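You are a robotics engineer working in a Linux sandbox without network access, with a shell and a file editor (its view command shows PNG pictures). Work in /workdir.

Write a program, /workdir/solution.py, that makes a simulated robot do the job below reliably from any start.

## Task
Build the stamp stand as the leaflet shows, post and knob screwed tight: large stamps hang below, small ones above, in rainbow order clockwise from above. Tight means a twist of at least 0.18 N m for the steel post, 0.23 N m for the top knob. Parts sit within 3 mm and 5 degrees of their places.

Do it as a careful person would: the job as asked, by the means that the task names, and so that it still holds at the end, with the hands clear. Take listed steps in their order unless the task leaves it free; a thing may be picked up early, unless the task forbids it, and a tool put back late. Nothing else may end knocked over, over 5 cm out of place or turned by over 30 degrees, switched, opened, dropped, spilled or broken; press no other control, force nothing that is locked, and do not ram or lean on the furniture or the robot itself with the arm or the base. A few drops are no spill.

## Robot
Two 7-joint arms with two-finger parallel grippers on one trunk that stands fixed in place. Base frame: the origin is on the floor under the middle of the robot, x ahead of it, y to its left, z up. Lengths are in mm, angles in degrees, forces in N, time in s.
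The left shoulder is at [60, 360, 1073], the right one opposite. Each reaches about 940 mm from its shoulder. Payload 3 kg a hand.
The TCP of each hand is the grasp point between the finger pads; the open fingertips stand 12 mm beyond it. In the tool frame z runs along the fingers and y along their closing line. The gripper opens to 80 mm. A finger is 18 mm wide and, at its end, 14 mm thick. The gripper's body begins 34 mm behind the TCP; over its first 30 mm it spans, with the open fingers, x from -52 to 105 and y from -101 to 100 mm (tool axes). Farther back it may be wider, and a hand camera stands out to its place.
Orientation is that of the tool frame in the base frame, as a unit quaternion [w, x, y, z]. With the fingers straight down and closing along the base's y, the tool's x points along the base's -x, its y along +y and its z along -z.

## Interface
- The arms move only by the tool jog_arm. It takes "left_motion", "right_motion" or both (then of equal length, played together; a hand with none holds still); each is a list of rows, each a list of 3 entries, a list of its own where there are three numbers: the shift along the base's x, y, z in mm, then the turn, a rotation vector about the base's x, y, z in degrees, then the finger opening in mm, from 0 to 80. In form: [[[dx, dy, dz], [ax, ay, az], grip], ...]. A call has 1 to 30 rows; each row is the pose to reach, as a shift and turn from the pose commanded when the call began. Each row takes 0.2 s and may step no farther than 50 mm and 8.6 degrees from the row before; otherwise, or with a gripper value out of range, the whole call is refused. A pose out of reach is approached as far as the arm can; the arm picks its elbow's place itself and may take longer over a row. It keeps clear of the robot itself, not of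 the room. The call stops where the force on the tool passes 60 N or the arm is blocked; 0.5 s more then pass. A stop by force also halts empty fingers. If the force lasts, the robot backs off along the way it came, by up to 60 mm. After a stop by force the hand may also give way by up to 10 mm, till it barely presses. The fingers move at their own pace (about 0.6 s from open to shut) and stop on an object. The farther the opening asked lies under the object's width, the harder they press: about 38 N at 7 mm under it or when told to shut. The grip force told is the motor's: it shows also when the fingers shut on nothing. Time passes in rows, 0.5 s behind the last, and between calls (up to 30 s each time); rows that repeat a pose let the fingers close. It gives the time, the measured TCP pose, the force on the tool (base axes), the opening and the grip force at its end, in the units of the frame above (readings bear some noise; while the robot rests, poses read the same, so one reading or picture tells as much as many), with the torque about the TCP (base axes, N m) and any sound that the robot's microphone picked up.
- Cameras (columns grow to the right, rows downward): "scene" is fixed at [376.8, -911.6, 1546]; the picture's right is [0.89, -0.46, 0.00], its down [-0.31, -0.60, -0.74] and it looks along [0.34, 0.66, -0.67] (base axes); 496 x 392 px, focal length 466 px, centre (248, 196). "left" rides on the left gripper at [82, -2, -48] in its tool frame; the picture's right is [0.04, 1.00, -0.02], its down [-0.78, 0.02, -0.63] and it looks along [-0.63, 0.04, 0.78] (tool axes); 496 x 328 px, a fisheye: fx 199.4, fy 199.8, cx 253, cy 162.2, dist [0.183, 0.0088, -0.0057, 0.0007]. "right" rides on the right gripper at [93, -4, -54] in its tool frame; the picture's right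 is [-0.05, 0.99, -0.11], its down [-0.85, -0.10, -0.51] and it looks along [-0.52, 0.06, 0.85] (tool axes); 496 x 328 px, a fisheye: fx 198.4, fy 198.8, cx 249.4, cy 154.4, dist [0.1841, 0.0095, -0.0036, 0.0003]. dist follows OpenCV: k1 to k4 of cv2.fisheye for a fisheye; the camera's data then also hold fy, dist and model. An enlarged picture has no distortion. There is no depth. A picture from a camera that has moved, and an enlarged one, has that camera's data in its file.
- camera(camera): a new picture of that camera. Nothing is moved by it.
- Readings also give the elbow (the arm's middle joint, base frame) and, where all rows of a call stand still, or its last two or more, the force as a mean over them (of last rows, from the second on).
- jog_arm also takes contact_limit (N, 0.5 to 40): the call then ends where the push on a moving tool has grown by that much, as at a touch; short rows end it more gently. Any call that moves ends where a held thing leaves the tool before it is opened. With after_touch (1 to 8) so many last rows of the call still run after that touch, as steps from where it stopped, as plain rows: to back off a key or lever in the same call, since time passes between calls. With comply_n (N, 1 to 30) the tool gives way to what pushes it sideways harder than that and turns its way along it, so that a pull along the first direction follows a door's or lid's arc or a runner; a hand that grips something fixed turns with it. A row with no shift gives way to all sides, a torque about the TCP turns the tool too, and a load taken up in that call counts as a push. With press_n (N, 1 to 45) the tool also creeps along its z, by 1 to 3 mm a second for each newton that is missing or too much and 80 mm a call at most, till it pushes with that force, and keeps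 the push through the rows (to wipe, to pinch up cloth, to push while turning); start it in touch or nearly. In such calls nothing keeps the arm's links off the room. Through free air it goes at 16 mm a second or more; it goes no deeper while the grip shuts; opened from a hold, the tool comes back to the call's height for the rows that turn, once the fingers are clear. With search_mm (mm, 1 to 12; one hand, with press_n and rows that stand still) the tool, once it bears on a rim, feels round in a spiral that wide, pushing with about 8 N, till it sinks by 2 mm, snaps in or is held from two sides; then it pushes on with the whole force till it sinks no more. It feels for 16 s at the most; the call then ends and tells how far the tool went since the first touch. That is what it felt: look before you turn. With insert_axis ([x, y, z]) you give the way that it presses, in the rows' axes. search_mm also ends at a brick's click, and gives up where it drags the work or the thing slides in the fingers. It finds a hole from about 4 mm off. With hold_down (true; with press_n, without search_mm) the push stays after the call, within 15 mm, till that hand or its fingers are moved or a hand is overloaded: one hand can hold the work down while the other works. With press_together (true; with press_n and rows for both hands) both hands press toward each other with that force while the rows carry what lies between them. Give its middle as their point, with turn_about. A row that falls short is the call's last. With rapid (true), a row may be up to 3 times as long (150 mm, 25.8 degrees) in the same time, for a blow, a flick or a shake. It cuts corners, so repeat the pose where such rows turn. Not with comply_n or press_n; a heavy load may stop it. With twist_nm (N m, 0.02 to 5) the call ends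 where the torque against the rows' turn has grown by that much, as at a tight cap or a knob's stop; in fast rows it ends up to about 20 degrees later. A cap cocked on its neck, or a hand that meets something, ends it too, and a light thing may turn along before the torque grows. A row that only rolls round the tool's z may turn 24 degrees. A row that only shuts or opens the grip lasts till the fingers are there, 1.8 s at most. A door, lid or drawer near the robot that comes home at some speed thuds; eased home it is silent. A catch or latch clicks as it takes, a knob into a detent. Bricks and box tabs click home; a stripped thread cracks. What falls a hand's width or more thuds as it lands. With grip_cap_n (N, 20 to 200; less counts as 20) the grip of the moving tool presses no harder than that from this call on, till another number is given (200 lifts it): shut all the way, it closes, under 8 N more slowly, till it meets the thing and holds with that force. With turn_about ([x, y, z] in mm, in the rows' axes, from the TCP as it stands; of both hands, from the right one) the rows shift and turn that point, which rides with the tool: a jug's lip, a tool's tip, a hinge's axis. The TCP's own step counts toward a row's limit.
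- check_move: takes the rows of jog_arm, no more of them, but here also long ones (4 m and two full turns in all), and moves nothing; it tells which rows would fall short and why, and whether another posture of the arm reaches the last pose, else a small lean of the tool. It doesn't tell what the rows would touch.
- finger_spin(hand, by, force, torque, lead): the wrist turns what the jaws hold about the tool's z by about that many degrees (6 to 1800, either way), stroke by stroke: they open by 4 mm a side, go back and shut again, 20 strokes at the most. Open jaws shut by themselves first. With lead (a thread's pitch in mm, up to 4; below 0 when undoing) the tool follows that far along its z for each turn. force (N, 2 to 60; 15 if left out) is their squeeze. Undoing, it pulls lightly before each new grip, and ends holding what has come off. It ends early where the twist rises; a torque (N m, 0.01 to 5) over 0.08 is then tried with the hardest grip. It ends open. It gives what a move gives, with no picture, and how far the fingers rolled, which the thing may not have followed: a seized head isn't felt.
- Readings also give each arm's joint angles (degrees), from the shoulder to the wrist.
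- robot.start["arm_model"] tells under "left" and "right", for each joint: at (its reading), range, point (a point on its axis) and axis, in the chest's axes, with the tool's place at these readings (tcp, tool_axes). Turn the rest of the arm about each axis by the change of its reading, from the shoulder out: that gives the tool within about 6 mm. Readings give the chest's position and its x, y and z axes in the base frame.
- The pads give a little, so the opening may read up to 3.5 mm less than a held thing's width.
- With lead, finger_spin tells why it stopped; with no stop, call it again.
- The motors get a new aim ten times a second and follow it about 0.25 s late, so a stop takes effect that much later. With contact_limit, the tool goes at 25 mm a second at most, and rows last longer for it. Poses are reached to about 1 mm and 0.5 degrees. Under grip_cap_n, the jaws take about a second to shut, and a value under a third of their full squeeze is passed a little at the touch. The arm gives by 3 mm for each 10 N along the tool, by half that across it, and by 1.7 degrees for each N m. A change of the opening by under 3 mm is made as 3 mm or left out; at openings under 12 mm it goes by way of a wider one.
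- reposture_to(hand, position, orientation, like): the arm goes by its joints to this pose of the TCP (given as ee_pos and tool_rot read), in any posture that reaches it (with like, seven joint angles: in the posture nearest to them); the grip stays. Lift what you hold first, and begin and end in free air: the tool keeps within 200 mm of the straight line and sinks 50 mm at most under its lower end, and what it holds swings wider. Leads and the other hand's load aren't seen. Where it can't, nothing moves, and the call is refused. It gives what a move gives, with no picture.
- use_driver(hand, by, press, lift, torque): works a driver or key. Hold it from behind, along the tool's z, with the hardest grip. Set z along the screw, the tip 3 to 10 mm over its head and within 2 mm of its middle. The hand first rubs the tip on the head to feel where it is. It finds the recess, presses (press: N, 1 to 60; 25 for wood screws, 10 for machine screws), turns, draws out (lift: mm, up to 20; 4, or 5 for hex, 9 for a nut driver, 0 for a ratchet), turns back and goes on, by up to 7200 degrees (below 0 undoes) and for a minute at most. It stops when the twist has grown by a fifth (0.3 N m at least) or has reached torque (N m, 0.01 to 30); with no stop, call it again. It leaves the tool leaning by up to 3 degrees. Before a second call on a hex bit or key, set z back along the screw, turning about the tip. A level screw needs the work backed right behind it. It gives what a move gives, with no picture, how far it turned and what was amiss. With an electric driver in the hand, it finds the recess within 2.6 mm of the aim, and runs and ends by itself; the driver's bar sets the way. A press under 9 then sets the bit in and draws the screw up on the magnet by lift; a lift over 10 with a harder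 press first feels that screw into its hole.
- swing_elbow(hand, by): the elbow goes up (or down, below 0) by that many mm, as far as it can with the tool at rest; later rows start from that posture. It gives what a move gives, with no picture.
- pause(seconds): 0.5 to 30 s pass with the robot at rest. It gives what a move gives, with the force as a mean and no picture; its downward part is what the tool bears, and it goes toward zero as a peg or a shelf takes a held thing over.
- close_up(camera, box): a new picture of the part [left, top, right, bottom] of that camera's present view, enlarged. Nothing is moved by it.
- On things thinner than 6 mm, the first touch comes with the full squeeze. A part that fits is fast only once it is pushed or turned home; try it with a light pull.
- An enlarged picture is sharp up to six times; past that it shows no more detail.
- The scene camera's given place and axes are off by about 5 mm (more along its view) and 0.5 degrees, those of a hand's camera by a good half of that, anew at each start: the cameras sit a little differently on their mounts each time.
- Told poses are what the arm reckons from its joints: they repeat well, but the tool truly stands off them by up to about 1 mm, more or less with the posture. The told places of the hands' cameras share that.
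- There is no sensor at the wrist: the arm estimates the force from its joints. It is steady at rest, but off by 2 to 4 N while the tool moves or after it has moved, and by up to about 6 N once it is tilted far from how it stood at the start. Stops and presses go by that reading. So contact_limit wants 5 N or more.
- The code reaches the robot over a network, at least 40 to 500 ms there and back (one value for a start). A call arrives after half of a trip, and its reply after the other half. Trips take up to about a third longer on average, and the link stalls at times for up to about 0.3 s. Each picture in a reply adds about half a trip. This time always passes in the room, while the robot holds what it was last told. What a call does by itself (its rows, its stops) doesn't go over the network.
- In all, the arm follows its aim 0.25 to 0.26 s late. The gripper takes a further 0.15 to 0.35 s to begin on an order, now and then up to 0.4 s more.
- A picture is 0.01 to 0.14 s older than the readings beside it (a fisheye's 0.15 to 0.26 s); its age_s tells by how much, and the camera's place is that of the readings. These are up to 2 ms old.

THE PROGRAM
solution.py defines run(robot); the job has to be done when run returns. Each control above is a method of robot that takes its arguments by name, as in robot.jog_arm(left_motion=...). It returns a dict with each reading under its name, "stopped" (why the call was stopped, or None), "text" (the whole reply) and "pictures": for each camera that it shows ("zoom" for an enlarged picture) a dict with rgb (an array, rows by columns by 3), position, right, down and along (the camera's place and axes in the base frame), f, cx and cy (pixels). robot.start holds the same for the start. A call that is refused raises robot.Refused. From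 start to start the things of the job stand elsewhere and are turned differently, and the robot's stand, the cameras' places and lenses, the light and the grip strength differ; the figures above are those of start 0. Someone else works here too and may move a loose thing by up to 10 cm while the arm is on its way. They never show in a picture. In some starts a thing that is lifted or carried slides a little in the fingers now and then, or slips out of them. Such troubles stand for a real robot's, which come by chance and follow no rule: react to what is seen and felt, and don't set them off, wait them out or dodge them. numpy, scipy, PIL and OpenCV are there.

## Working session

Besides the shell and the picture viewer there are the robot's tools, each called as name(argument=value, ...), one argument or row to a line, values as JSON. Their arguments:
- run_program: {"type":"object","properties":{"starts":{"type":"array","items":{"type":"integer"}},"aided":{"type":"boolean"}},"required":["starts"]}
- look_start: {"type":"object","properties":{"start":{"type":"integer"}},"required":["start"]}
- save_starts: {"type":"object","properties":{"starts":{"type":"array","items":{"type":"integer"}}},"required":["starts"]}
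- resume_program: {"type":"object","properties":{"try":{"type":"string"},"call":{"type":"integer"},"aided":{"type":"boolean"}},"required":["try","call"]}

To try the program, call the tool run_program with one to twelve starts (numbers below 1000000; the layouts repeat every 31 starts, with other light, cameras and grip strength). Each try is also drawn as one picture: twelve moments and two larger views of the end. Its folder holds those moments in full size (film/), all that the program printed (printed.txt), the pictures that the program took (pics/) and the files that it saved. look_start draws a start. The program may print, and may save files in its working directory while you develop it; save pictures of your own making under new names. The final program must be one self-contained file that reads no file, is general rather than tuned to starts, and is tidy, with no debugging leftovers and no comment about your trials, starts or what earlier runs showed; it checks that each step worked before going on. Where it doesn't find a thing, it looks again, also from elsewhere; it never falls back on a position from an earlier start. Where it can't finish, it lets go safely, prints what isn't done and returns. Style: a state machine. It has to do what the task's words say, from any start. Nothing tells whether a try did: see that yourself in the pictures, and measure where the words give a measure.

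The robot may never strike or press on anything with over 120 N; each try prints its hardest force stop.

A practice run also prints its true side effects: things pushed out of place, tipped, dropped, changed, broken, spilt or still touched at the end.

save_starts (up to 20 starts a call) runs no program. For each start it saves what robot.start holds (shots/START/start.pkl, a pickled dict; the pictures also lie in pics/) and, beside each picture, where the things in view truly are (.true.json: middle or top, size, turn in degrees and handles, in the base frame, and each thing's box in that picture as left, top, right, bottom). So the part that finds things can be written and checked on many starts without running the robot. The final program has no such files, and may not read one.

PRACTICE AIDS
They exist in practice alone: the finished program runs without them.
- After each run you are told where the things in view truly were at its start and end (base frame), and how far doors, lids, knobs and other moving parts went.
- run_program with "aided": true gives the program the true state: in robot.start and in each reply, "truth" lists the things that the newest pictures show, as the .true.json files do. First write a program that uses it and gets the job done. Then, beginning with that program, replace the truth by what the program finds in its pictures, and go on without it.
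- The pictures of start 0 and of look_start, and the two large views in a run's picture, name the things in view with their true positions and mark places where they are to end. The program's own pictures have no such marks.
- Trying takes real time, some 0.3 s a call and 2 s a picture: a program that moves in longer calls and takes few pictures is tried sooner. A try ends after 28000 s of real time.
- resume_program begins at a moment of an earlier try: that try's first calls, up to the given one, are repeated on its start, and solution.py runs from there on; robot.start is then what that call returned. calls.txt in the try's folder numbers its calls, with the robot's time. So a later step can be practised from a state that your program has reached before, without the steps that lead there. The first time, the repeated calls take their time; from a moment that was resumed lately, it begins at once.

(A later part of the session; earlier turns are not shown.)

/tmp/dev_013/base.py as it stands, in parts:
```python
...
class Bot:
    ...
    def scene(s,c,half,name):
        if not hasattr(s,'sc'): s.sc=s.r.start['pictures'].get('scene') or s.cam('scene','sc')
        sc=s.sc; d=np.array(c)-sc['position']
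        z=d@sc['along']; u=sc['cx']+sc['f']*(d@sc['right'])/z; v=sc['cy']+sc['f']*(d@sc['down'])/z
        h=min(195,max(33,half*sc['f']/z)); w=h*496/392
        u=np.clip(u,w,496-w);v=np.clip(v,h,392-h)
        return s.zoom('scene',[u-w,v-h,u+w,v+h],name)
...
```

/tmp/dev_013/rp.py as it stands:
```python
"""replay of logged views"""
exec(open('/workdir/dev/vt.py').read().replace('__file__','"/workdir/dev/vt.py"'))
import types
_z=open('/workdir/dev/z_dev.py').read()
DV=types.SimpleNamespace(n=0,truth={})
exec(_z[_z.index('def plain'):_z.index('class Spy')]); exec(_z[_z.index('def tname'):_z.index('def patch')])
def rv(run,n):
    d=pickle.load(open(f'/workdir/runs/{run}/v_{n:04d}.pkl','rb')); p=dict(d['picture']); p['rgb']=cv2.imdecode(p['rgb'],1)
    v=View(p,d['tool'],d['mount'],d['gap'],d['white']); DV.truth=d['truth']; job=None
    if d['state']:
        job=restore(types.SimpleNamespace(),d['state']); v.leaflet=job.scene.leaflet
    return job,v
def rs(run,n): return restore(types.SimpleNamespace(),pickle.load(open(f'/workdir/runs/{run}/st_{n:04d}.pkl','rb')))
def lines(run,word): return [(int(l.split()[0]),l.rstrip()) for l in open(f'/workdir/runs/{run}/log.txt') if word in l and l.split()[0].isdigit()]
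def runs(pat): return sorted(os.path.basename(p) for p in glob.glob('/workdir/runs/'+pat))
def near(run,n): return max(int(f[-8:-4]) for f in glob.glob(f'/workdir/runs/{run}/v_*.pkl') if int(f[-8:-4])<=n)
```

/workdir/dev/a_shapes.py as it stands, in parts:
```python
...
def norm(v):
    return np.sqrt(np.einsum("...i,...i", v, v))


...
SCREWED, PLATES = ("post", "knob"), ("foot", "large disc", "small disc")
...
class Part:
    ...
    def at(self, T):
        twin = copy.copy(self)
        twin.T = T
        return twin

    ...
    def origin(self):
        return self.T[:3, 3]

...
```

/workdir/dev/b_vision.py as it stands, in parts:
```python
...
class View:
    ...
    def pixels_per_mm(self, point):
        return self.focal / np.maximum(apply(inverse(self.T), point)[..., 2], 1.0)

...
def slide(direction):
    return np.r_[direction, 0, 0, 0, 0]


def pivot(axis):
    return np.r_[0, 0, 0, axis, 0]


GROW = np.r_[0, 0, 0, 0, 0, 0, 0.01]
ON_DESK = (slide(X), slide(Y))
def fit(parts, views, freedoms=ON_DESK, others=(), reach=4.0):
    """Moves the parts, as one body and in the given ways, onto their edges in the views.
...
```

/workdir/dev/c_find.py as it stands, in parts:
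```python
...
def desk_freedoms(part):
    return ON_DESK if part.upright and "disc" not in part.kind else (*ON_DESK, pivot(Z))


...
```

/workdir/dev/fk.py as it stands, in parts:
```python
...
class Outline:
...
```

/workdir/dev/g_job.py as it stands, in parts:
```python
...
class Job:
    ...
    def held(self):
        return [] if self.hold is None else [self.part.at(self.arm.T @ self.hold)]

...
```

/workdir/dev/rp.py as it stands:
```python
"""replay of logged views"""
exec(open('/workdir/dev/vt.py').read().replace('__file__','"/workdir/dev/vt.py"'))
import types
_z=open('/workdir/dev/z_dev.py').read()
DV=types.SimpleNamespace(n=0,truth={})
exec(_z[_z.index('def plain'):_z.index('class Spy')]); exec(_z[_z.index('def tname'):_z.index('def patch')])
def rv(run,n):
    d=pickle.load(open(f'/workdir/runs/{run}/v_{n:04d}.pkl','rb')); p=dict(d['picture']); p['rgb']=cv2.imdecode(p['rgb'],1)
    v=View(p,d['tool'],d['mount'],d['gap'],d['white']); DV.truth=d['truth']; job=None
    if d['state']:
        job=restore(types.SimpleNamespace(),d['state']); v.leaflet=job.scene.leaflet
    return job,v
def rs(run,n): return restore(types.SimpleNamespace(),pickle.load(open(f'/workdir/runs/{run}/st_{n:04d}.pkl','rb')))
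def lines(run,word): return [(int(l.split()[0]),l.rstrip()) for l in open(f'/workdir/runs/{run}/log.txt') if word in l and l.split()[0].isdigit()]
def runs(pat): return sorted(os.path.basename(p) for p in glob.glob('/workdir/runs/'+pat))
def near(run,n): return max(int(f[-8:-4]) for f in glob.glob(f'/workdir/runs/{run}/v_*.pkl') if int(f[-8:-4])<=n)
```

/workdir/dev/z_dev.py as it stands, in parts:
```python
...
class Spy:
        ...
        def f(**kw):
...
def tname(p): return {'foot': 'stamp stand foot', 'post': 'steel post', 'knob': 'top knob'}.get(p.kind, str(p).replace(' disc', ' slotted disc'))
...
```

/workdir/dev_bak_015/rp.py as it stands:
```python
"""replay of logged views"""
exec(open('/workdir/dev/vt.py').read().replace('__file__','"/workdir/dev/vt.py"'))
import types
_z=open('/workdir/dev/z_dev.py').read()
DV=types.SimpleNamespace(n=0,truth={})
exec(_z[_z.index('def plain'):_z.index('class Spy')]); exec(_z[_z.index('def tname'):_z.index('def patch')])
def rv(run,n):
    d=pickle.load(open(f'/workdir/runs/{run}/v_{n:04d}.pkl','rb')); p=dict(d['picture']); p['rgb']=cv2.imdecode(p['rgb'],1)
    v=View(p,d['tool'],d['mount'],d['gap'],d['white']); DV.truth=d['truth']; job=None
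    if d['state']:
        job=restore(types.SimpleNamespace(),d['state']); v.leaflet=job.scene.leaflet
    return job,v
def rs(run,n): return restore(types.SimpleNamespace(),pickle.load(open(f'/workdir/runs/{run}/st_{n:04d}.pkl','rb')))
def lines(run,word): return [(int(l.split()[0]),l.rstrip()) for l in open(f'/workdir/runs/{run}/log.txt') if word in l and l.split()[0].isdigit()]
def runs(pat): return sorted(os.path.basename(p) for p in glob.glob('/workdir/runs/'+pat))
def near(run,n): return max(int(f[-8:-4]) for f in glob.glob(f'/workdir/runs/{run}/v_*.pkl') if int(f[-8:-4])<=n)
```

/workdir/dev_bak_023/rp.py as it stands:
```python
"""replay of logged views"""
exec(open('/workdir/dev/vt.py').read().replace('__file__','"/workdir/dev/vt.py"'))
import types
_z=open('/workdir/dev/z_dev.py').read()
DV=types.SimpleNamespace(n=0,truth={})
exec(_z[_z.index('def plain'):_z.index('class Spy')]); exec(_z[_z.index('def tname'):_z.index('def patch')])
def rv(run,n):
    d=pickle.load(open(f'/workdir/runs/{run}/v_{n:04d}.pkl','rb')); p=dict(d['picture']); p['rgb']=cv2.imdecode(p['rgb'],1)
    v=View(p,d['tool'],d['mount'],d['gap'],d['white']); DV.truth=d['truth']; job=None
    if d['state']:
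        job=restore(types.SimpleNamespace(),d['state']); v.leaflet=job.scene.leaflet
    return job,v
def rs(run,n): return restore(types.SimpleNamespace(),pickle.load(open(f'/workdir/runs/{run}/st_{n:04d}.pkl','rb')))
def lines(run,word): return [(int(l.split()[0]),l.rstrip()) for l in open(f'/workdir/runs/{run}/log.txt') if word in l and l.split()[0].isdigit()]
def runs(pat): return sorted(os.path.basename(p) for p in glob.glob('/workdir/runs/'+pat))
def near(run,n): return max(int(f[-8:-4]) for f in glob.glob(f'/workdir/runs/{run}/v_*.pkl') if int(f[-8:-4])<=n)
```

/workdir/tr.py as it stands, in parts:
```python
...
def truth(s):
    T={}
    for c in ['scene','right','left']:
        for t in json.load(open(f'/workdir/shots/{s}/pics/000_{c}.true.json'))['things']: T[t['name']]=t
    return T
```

View /tmp/m.png

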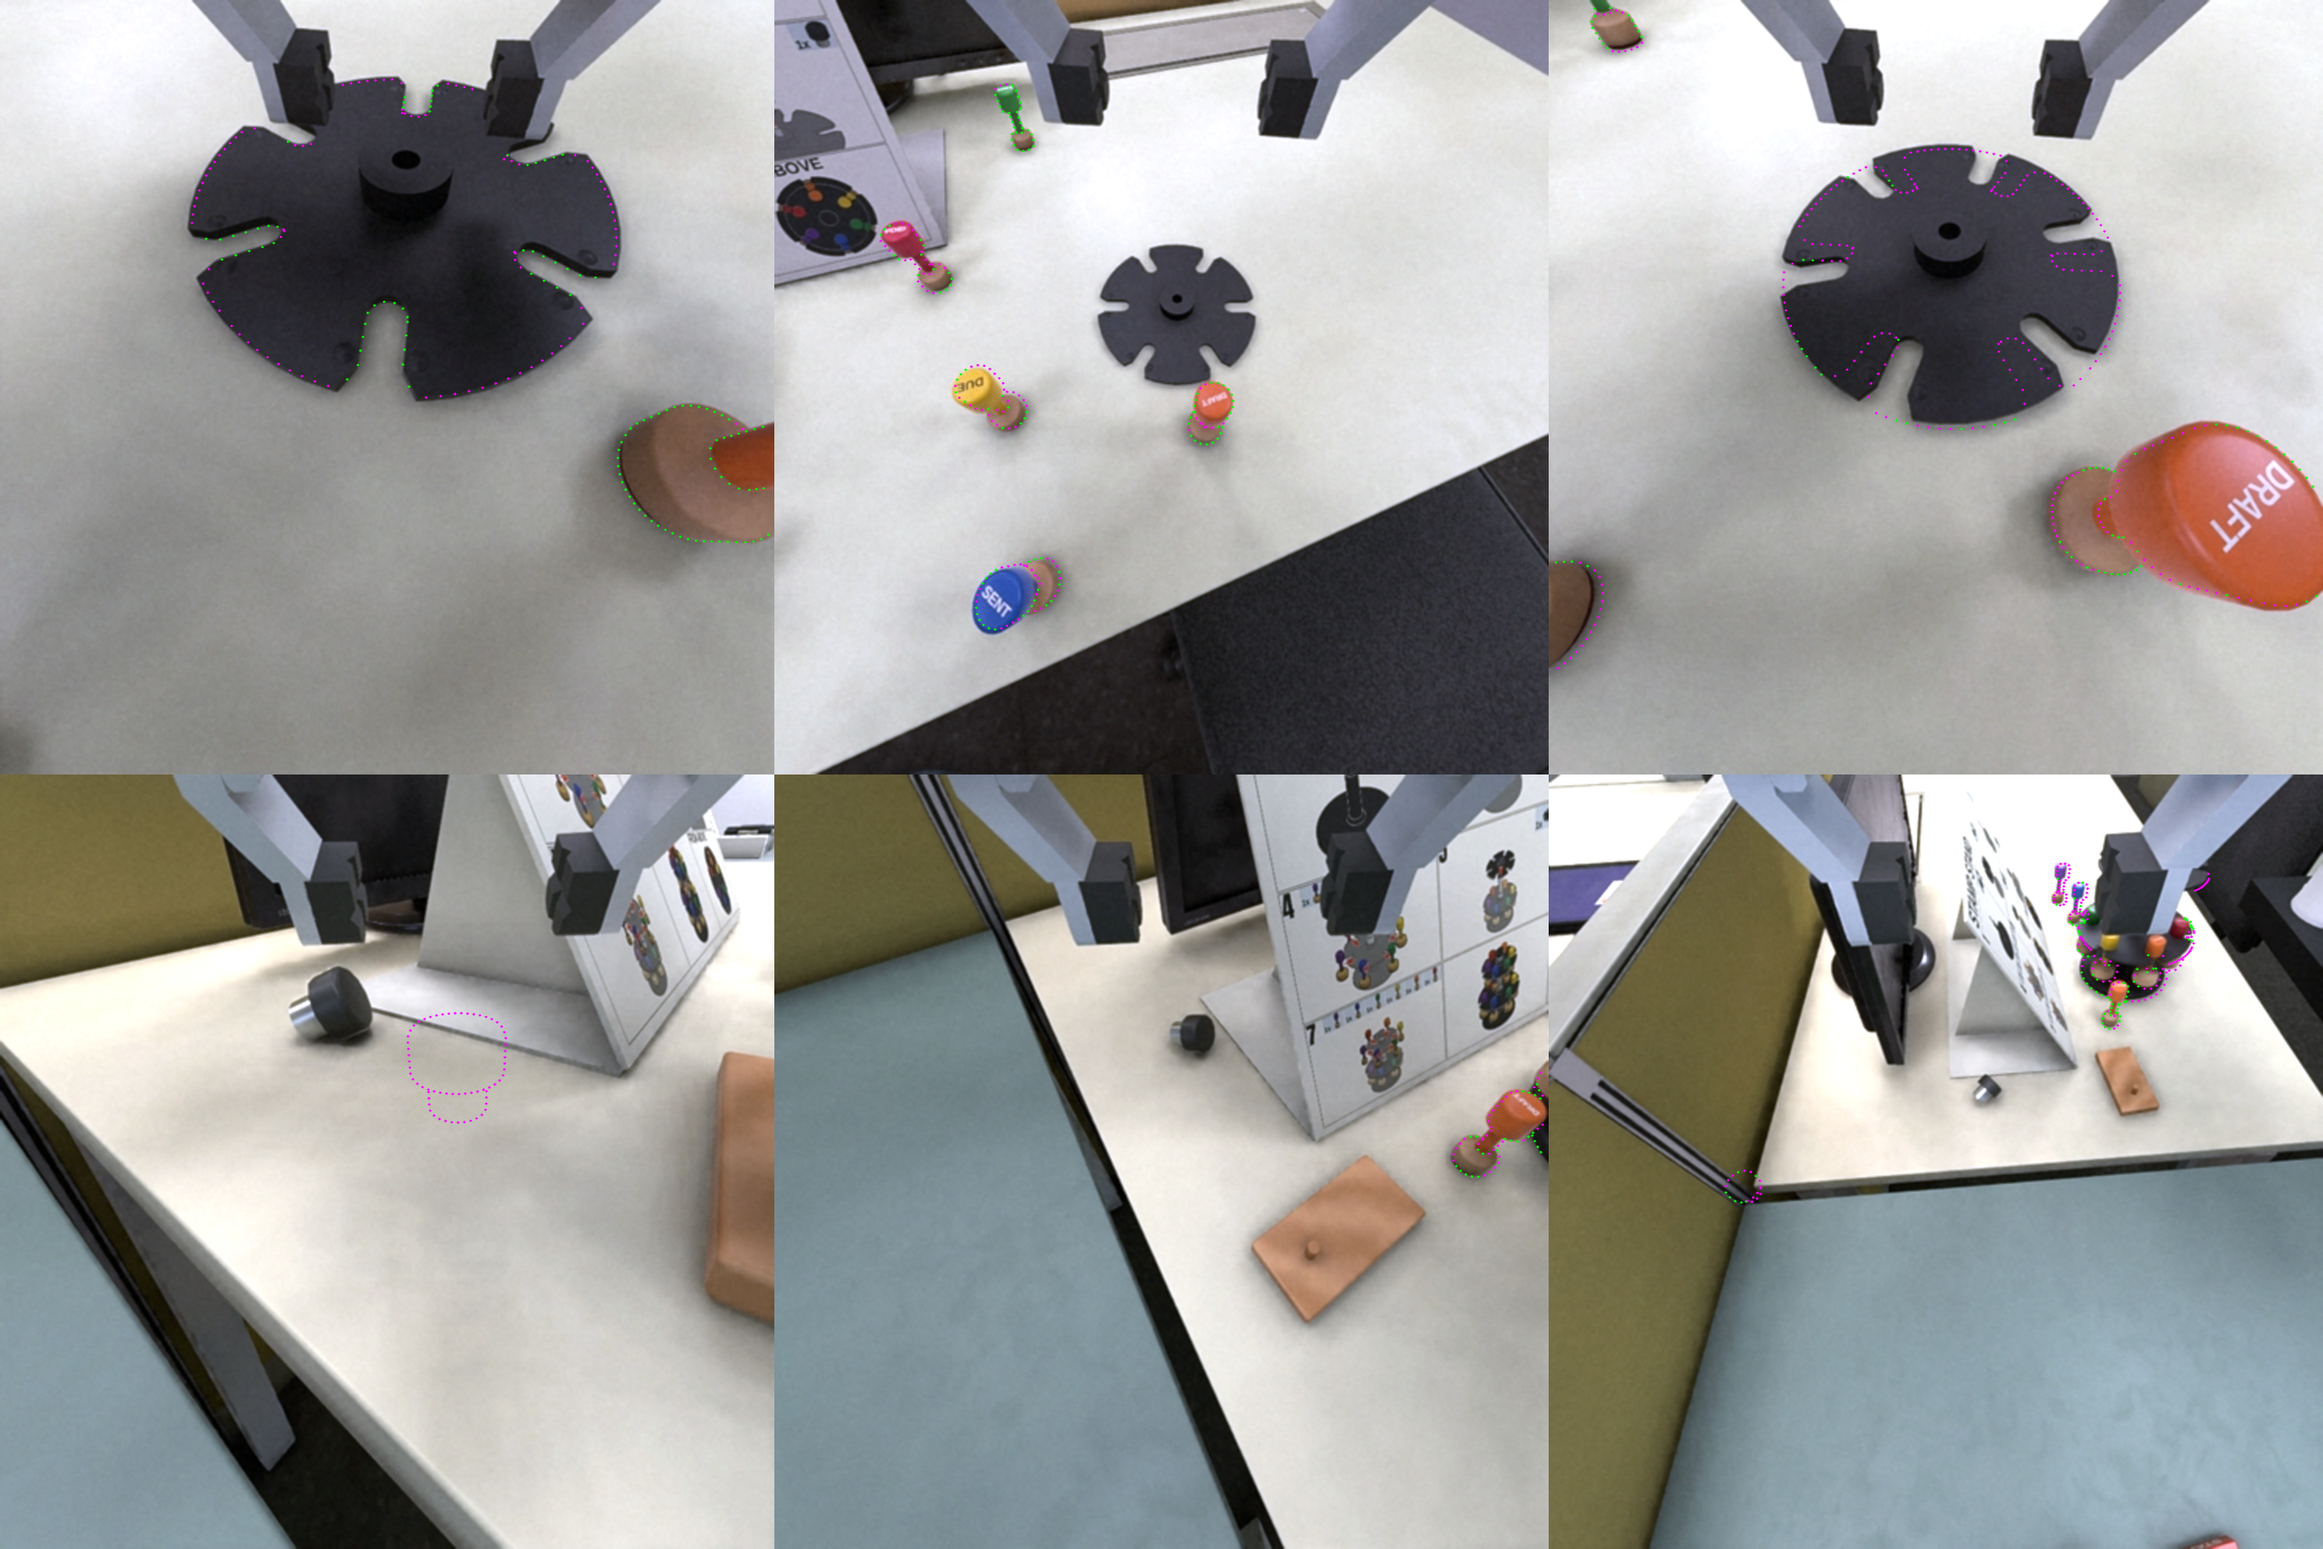

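```bash
cd /workdir/dev; for r in ../runs/02[34]*; do echo -n "${r#../runs/} "; grep " calib " $r/log.txt | sed -e 's/.*calib //;s/tilt.*//;s/\[[^]]*\] err//;s/  */ /g' | tr '\n' '|'; echo; done; sed -n 110,242p a_shapes.py; cat > /tmp/q.py <<'E'
exec(open('/workdir/dev/rp.py').read())
for run in runs('024*')+runs('023*'):
    out=[]
    for kind in ('large disc','small disc'):
        n=[n for n,l in lines(run,'FETCH '+kind)][0]
        fs=[int(f[-8:-4]) for f in sorted(glob.glob(f'/workdir/runs/{run}/v_*'))]
        for m in [m for m in fs if m>n][1:3]:
            job,v=rv(run,m); d=[p for p in job.scene.loose if p.kind==kind]
            if not d: continue
            a=d[0].at(d[0].T); b=a.at(a.T); c=a.at(a.T)
            fit([a],[v],desk_freedoms(a),job.scene.known); fit([b],[v],(*desk_freedoms(a),slide(Z)),job.scene.known); fit([c],[v],(*desk_freedoms(a),GROW),job.scene.known)
            out.append('%.2f z%+.1f s%+.1f'%(a.score,b.origin[2]-a.origin[2],100*(c.scale/a.scale-1)))
    print(run,' | '.join(out))
E
python3 /tmp/q.py
```

```text
023_start10 small disc 0.99 scale 0.9667 [ 0.2 -0.7 -0.4] |large disc 0.99 scale 0.9681 [-0.6 0.2 1.2] |
023_start13 foot 0.95 scale 0.9201 [ 0.1 -0.3 1.3] |large disc 0.99 scale 0.9265 [ 0.8 -0.7 -0.8] |
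023_start14 large disc 1.00 scale 0.9628 [-0. -0. -0.4] |large disc 0.99 scale 0.9631 [-0.6 0. -0.1] |
023_start15 foot 0.94 scale 0.9877 [-0.4 0.3 0.8] |large disc 1.00 scale 0.9903 [1.1 0.9 0.2] |
023_start2 foot 0.99 scale 1.0410 [ 0.3 -0. 1.2] |large disc 1.00 scale 1.0410 [ 0.4 -0.1 0.1] |
023_start3 foot 0.95 scale 1.0538 [-0.7 0.5 1.6] |large disc 0.98 scale 1.0584 [ 0.5 0.3 -0.6] |
023_start31 large disc 0.99 scale 0.9515 [ 1. -1.6 -0.4] |large disc 0.99 scale 0.9553 [-0.5 0.3 -1.3] |
023_start4 foot 0.98 scale 1.0518 [-0.5 0.3 1.4] |large disc 0.99 scale 1.0584 [-0.6 0.3 -0.8] |
023_start5 foot 0.93 scale 1.0442 [0.1 0.6 2.2] |large disc 0.98 scale 1.0430 [-0.1 -0.3 -0.9] |
023_start6 small disc 0.99 scale 0.9958 [ 1. -0.4 0. ] |large disc 0.99 scale 0.9969 [-0. 0.1 -0.3] |
023_start7 small disc 1.00 scale 0.9496 [-0.1 -0. 0.6] |large disc 0.99 scale 0.9496 [-0.4 -0.2 -0. ] |
023_start8 foot 0.97 scale 1.0126 [-0.5 -0.3 0.1] |large disc 0.99 scale 1.0219 [-0.5 0.5 0.4] |
024_start32 small disc 0.99 scale 1.0384 [ 0. -0.6 -0.3] |large disc 0.99 scale 1.0396 [0.6 0.1 0.3] |
024_start33 foot 0.96 scale 1.0364 [ 0.2 -0.4 1.1] |large disc 0.99 scale 1.0399 [0.2 0.2 0.3] |
024_start35 foot 0.99 scale 1.0516 [-0.1 -0.3 1. ] |large disc 0.99 scale 1.0551 [-0.4 1.1 -0.3] |
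024_start36 foot 0.94 scale 1.0442 [ 0.4 0.5 -0.3] |large disc 0.99 scale 1.0467 [-0.1 0. 0.1] |
024_start37 small disc 0.98 scale 0.9984 [ 0.1 -0.3 -0.4] |large disc 0.98 scale 0.9991 [ 0.9 -1. 0.1] |
024_start39 foot 0.97 scale 1.0245 [ 1.1 -1.4 -0.3] |large disc 0.98 scale 1.0195 [-0.7 0.2 0.7] |
024_start40 large disc 0.99 scale 0.9530 [ 0.3 -0.2 0.4] |large disc 0.99 scale 0.9563 [ 0.3 0.1 -0.4] |
024_start42 foot 0.95 scale 1.0010 [ 0.2 -0.2 1.8] |large disc 0.99 scale 1.0063 [-0.6 0. 0.2] |
024_start43 foot 0.96 scale 0.9536 [0.2 1.1 1.3] |large disc 0.99 scale 0.9568 [ 0.4 0.3 -0.9] |
024_start45 small disc 0.99 scale 0.9622 [-0.5 -1.1 -0. ] |large disc 1.00 scale 0.9620 [-1.2 0.5 -1.4] |
024_start46 foot 0.99 scale 0.9920 [-0.2 0. 1.3] |large disc 0.99 scale 0.9914 [-0. 0.3 0.7] |
024_start62 large disc 1.00 scale 0.9496 [-0.5 0.6 -0.1] |large disc 1.00 scale 0.9516 [-0.3 0.4 1.4] |
SEAT_DEPTH, SLOT_HALF, MOUTH_DEPTH, MOUTH_HALF = 21.6, 5.9, 6.0, 10.1
THREAD_PITCH = 1.25
BLOCK_HEIGHT, BLOCK_TOP = 12.0, sheet_points(-28 * X - 30 * Y, 106 * X, 60 * Y, 9.0)
LEAFLET_WIDTH, LEAFLET_LENGTH, LEAFLET_LEAN = 410.0, 297.0, 30.0


def cylinder(radius, low, high):
    return [(radius, low), (radius, high)]


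def stamp_pieces(r):
    return [("wood", [(r - 0.8, 0.0), (r, 3.0), (r, 14.2), (r - 1.5, 16.0), (5.0, 20.0)]),
            ("paint", cylinder(4.28, 20.0, HEAD_UNDER)),
            ("paint", [(9.7, HEAD_UNDER), (HEAD_RADIUS, 50.9), (HEAD_RADIUS, 70.3), (9.8, HEAD_TOP)])]


def disc_pieces(r):
    return [("black", cylinder(r, 0.0, PLATE)), ("black", cylinder(15.0, PLATE, HUB_TOP))]


STUD = ("steel", [(3.95, SHOULDER), (3.95, 107.0), (2.3, STUD_TOP)])
SHAPES = {
    "foot": [("black", [(67.2, 0.0), (68.0, 1.0), (68.0, 7.9), (66.0, 10.6), (14.0, 16.0)]),
             ("black", cylinder(10.9, 16.0, SHOULDER)),
             STUD],
    "post": [("steel", cylinder(12.3, 0.0, 17.6)),
             ("steel", cylinder(8.9, 17.6, 61.5)),
             ("steel", cylinder(12.3, 61.5, SHOULDER)),
             STUD],
    "knob": [("light", cylinder(10.0, 0.0, KNOB_UNDER)),
             ("black", [(KNOB_RADIUS, KNOB_UNDER), (KNOB_RADIUS, 27.0), (14.8, KNOB_TOP)])],
    "large disc": disc_pieces(84.0),
    "small disc": disc_pieces(70.0),
    "large stamp": stamp_pieces(18.0),
    "small stamp": stamp_pieces(12.0),
}
SCREWED, PLATES = ("post", "knob"), ("foot", "large disc", "small disc")
KEY_PIECE = {"foot": 0, "post": 2, "knob": 1, "large disc": 0, "small disc": 0, "large stamp": 2, "small stamp": 2}
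GRIP_PIECE = {**KEY_PIECE, "foot": 1, "large disc": 1, "small disc": 1}


def disc_outline(radius):
    """Points on the rim and in the six slots of a disc, with the outward normal at each."""
    seat = radius - SEAT_DEPTH
    lip = np.array([np.sqrt(radius ** 2 - MOUTH_HALF ** 2), MOUTH_HALF, 0])
    throat = np.array([radius - MOUTH_DEPTH, SLOT_HALF, 0])
    half = [(seat * X + SLOT_HALF * heading(a), -heading(a)) for a in (165.0, 135.0, 105.0)]
    half += [(x * X + SLOT_HALF * Y, -Y) for x in np.linspace(seat + 2, throat[0] - 1.5, 4)]
    half += [((lip + throat) / 2, unit(np.cross(lip - throat, Z)))]
    half += [(radius * heading(a), heading(a)) for a in np.linspace(bearing(lip) + 2, 28.5, 7)]
    half = np.array(half)
    slot = np.concatenate([half, half * [1, -1, 1]])
    whole = np.concatenate([slot @ turn(Z * 60 * k).T for k in range(6)])
    return whole[:, 0], whole[:, 1]


class Part:
    """One part of the kit, with the pose that it is believed to have.

    `score` tells how well its last fit went. `only_seen_from` is where the camera was, as long as
    the part has been seen from one side only.
    """

    def __init__(self, kind, T, scale, colour=None):
        self.kind, self.T, self.scale, self.colour = kind, T, scale, colour
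        self.hues, self.hue = HUE_FAMILY.get(colour), USUAL_HUE.get(colour)
        self.score, self.only_seen_from = 0.0, None

    def __str__(self):
        return self.kind.replace(" ", f" {self.colour} ") if self.colour else self.kind

    def at(self, T):
        twin = copy.copy(self)
        twin.T = T
        return twin

    @property
    def origin(self):
        return self.T[:3, 3]

    @property
    def axis(self):
        return self.T[:3, 2]

    @property
    def yaw(self):
        return bearing(self.T[:3, 0])

    @property
    def radius(self):
        return self.scale * max(r for _, profile in SHAPES[self.kind] for r, _ in profile)

    @property
    def height(self):
        return self.scale * SHAPES[self.kind][-1][1][-1][1]

    @property
    def centre(self):
        return self.origin + self.axis * self.height / 2

    def point(self, height):
        """The point on the axis at a height given in the kit's proportions."""
        return self.origin + self.axis * height * self.scale

    def cylinders(self):
        """The pieces as plain cylinders: material, radius, lower end, upper end."""
        pieces = []
        for material, profile in SHAPES[self.kind]:
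            radius = max(r for r, _ in profile)
            heights = [h for r, h in profile if r > 0.5 * radius]
            pieces.append((material, radius * self.scale, heights[0] * self.scale, heights[-1] * self.scale))
        return pieces

    @property
    def grip_width(self):
        return 2 * self.cylinders()[GRIP_PIECE[self.kind]][1]

    @property
    def upright(self):
        return self.axis[2] > 0.9

    @property
    def lowest(self):
        """The height of the part's lowest point."""
        up = self.axis[2]
        return self.origin[2] + min(min(low * up, high * up) - radius * np.sqrt(max(0.0, 1 - up * up))
                                    for _, radius, low, high in self.cylinders())

    def distance(self, points):
        """The distance of each point from the part, below zero inside it."""
        local = apply(inverse(self.T), points)
        gaps = np.array([(norm(local[..., :2]) - radius, abs(local[..., 2] - (low + high) / 2) - (high - low) / 2)
                         for _, radius, low, high in self.cylinders()])
024_start32 0.99 z-0.2 s-0.2 | 0.97 z+0.1 s+0.1 | 0.98 z-0.1 s-0.1 | 0.96 z+0.1 s+0.1
024_start33 0.98 z-0.5 s-0.4 | 0.93 z-0.4 s-0.5 | 0.79 z-1.0 s-0.9 | 0.64 z-1.1 s-1.3
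024_start35 0.99 z-0.0 s-0.0 | 0.99 z-0.1 s-0.1 | 0.70 z-1.2 s-1.0 | 0.60 z-1.0 s-1.1
024_start36 0.99 z+0.1 s+0.1 | 0.97 z+0.5 s+0.5 | 0.69 z-1.3 s-1.1 | 0.51 z-1.6 s-1.9
024_start37 0.93 z+0.4 s+0.3 | 0.81 z+0.4 s+0.5 | 0.97 z+0.0 s+0.0 | 0.94 z+0.2 s+0.2
024_start39 0.98 z-0.1 s-0.1 | 0.85 z-0.5 s-0.5 | 0.85 z+1.0 s+0.6 | 0.76 z+1.2 s+0.9
024_start40 0.98 z+0.1 s+0.1 | 0.98 z+0.2 s+0.2 | 0.99 z-0.1 s-0.1 | 1.00 z+0.0 s+0.0
024_start42 0.99 z-0.4 s-0.4 | 0.88 z-0.6 s-0.7 | 0.93 z-0.8 s-0.8 | 0.78 z-0.7 s-1.2
024_start43 0.81 z-1.1 s-0.9 | 0.80 z-1.0 s-1.0 | 0.99 z-0.2 s-0.1 | 0.99 z-0.2 s-0.2
024_start45 0.99 z-0.6 s-0.4 | 0.88 z-0.6 s-0.7 | 0.66 z+1.8 s+1.4 | 0.38 z+1.8 s+2.0
024_start46 0.82 z-0.7 s-0.7 | 0.87 z-0.4 s-0.6 | 0.99 z-0.4 s-0.4 | 0.97 z-0.3 s-0.5
024_start62 0.99 z+0.6 s+0.4 | 0.79 z+0.9 s+1.0 | 0.96 z-0.9 s-0.8 | 0.75 z-0.8 s-1.0
023_start10 0.84 z+0.8 s+0.7 | 0.83 z+0.8 s+1.0 | 0.68 z-1.0 s-1.1
023_start13 0.80 z-0.9 s-0.7 | 0.74 z-0.7 s-0.7 | 0.83 z-1.0 s-0.8 | 0.94 z-0.6 s-0.6
023_start14 0.99 z+0.2 s+0.1 | 0.99 z+0.2 s+0.3 | 0.81 z-0.8 s-0.7 | 0.81 z-0.7 s-0.8
023_start15 0.74 z-0.8 s-0.7 | 0.69 z-1.0 s-1.2 | 0.72 z-1.0 s-1.2 | 0.66 z-1.1 s-2.0
023_start2 0.82 z-0.7 s-0.5 | 0.75 z-0.7 s-0.7 | 0.99 z-0.2 s-0.2 | 0.98 z-0.1 s-0.2
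023_start3 0.90 z-0.6 s-0.5 | 0.86 z-0.7 s-0.7 | 0.98 z-0.2 s-0.1 | 0.97 z-0.2 s-0.2
023_start31 0.98 z+0.3 s+0.2 | 0.99 z+0.2 s+0.2 | 0.96 z+0.7 s+0.6 | 0.81 z+0.9 s+1.2
023_start4 1.00 z+0.1 s+0.1 | 0.99 z+0.2 s+0.2 | 0.92 z-0.8 s-0.7 | 0.72 z-1.0 s-1.1
023_start5 0.67 z-1.8 s-1.4 | 0.57 z-1.9 s-2.0 | 0.99 z+0.3 s+0.3 | 0.89 z+0.5 s+0.7
023_start6 0.98 z-0.0 s-0.0 | 0.98 z-0.3 s-0.4 | 0.98 z-0.7 s-0.5 | 0.97 z-0.6 s-0.6
023_start7 0.98 z+0.4 s+0.3 | 0.97 z+0.2 s+0.2 | 0.99 z+0.2 s+0.1 | 1.00 z+0.3 s+0.3
023_start8 0.45 z-2.0 s-1.6 | 0.45 z-2.1 s-2.3 | 0.54 z-2.4 s-1.5 | 0.47 z-2.1 s-1.6
```

```bash
cd /workdir/dev; cat > bl.py <<'E'
"""scores of loose parts that truly are where they are believed"""
exec(open('/workdir/dev/rp.py').read())
from multiprocessing import Pool
def one(run):
    out=[]
    for f in sorted(glob.glob(f'/workdir/runs/{run}/v_*')):
        n=int(f[-8:-4]); job,v=rv(run,n)
        if not job or job.scene.area is None: continue
        others=job.scene.known+job.held()
        for p in job.scene.loose:
            t=DV.truth.get(tname(p))
            if p.kind!='knob' and (not t or norm(p.centre-t['centre'])>5): continue
            sh=Outline(p,v,others).share
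            if sh<=(0.35 if p.kind in PLATES else 0.6) or v.pixels_per_mm(p.centre)<0.75: continue
            a=p.at(p.T); b=p.at(p.T); fr=ON_DESK if p.upright and 'disc' not in p.kind else (*ON_DESK,pivot(Z))
            fit([a],[v],fr,others); fit([b],[v],(*fr,0.15*slide(Z)),others)
            e=[norm((q.centre-t['centre'])[:2]) if t else 0 for q in (a,b)]
            out.append((p.kind.split()[-1],a.score,b.score,b.origin[2]-a.origin[2],v.pixels_per_mm(p.centre),sh,*e,run[2:],n,str(p)))
    return out
with Pool(2) as P: R=sum(P.map(one,runs(sys.argv[1])),[])
np.set_printoptions(precision=2,suppress=True)
for k in ('stamp','disc','post','knob'):
    r=[x for x in R if x[0]==k]; A=np.array([x[1:8] for x in r]); print(k,len(r)); print(np.percentile(A,[0.5,5,50,95,99.5],axis=0))
    for x in sorted(r,key=lambda x:x[1])[:6]: print('  ',np.array(x[1:8]),*x[8:])
E
export OMP_NUM_THREADS=1; time python3 bl.py '024*'
```

```text
stamp 1911
[[ 0.55  0.57 -1.39  0.76  0.61  0.08  0.07]
 [ 0.76  0.8  -0.88  0.79  0.65  0.27  0.25]
 [ 0.96  0.97 -0.09  1.37  1.    1.08  0.98]
 [ 1.    1.    0.33  3.08  1.    3.08  2.67]
 [ 1.    1.    1.93  4.14  1.    4.94  4.  ]]
   [0.   0.   0.   0.83 0.69 0.95 0.95] 4_start35 527 small orange stamp
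   [0.   0.   0.   1.02 0.67 1.27 1.27] 4_start36 137 small green stamp
   [0.03 0.03 0.01 0.89 0.87 1.81 1.84] 4_start42 388 small red stamp
   [0.09 0.09 0.02 1.01 0.69 2.01 1.99] 4_start35 127 small red stamp
   [ 0.13  0.13 -0.    0.9   1.    1.12  1.13] 4_start37 450 small green stamp
   [ 0.14  0.14 -0.01  1.23  0.9   0.32  0.32] 4_start40 99 large blue stamp
disc 100
[[ 0.25  0.58 -1.4   0.75  0.36  0.14  0.11]
 [ 0.28  0.58 -1.02  0.8   0.4   0.26  0.22]
 [ 0.93  0.97 -0.1   1.62  0.84  1.04  0.91]
 [ 0.99  0.99  1.65  2.39  1.    4.44  2.5 ]
 [ 1.    1.    1.81  2.51  1.    7.52  5.01]]
   [0.24 0.58 1.58 1.59 1.   1.33 1.28] 4_start45 500 small disc
   [0.26 0.6  1.84 1.59 1.   1.12 1.14] 4_start45 550 small disc
   [0.26 0.59 1.62 1.6  1.   1.12 1.28] 4_start45 788 small disc
   [0.26 0.59 1.67 1.59 1.   1.25 1.04] 4_start45 838 small disc
   [0.27 0.6  1.56 1.59 1.   0.88 0.91] 4_start45 596 small disc
   [0.28 0.58 1.57 1.59 1.   0.9  1.07] 4_start45 692 small disc
post 30
[[ 0.71  0.71 -0.13  0.96  0.66  0.27  0.12]
 [ 0.75  0.78 -0.03  1.02  1.    0.32  0.25]
 [ 0.84  0.88  0.37  1.79  1.    0.71  0.75]
 [ 0.94  0.93  1.31  3.17  1.    1.74  1.78]
 [ 0.96  0.96  1.59  3.21  1.    2.19  1.95]]
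   [0.7  0.7  0.03 0.96 1.   1.42 1.4 ] 4_start37 165 post
   [0.75 0.78 0.36 3.16 1.   0.62 0.93] 4_start46 124 post
   [0.76 0.84 1.59 3.17 1.   2.27 0.65] 4_start62 106 post
   [0.78 0.78 0.5  1.62 1.   1.42 1.04] 4_start37 173 post
   [0.79 0.87 0.7  1.8  1.   1.04 0.51] 4_start62 103 post
   [0.8  0.83 0.48 1.78 1.   1.11 0.85] 4_start32 104 post
knob 174
[[ 0.51  0.51 -0.56  0.8   0.61  0.    0.  ]
 [ 0.76  0.79 -0.44  0.95  0.66  0.    0.  ]
 [ 0.93  0.93 -0.12  1.5   1.    0.    0.  ]
 [ 1.    1.    0.48  2.9   1.    0.    0.  ]
 [ 1.    1.    1.19  3.02  1.    0.    0.  ]]
   [0.03 0.03 0.01 1.81 1.   0.   0.  ] 4_start35 533 knob
   [ 0.58  0.58 -0.41  1.    0.7   0.    0.  ] 4_start39 290 knob
   [ 0.66  0.66 -0.57  1.54  1.    0.    0.  ] 4_start36 77 knob
   [ 0.67  0.67 -0.06  1.05  1.    0.    0.  ] 4_start37 139 knob
   [ 0.69  0.69 -0.15  0.94  1.    0.    0.  ] 4_start36 318 knob
   [ 0.7   0.74 -0.27  1.52  0.77  0.    0.  ] 4_start36 237 knob
real	0m42.592s
user	1m21.315s
sys	0m1.336s
```

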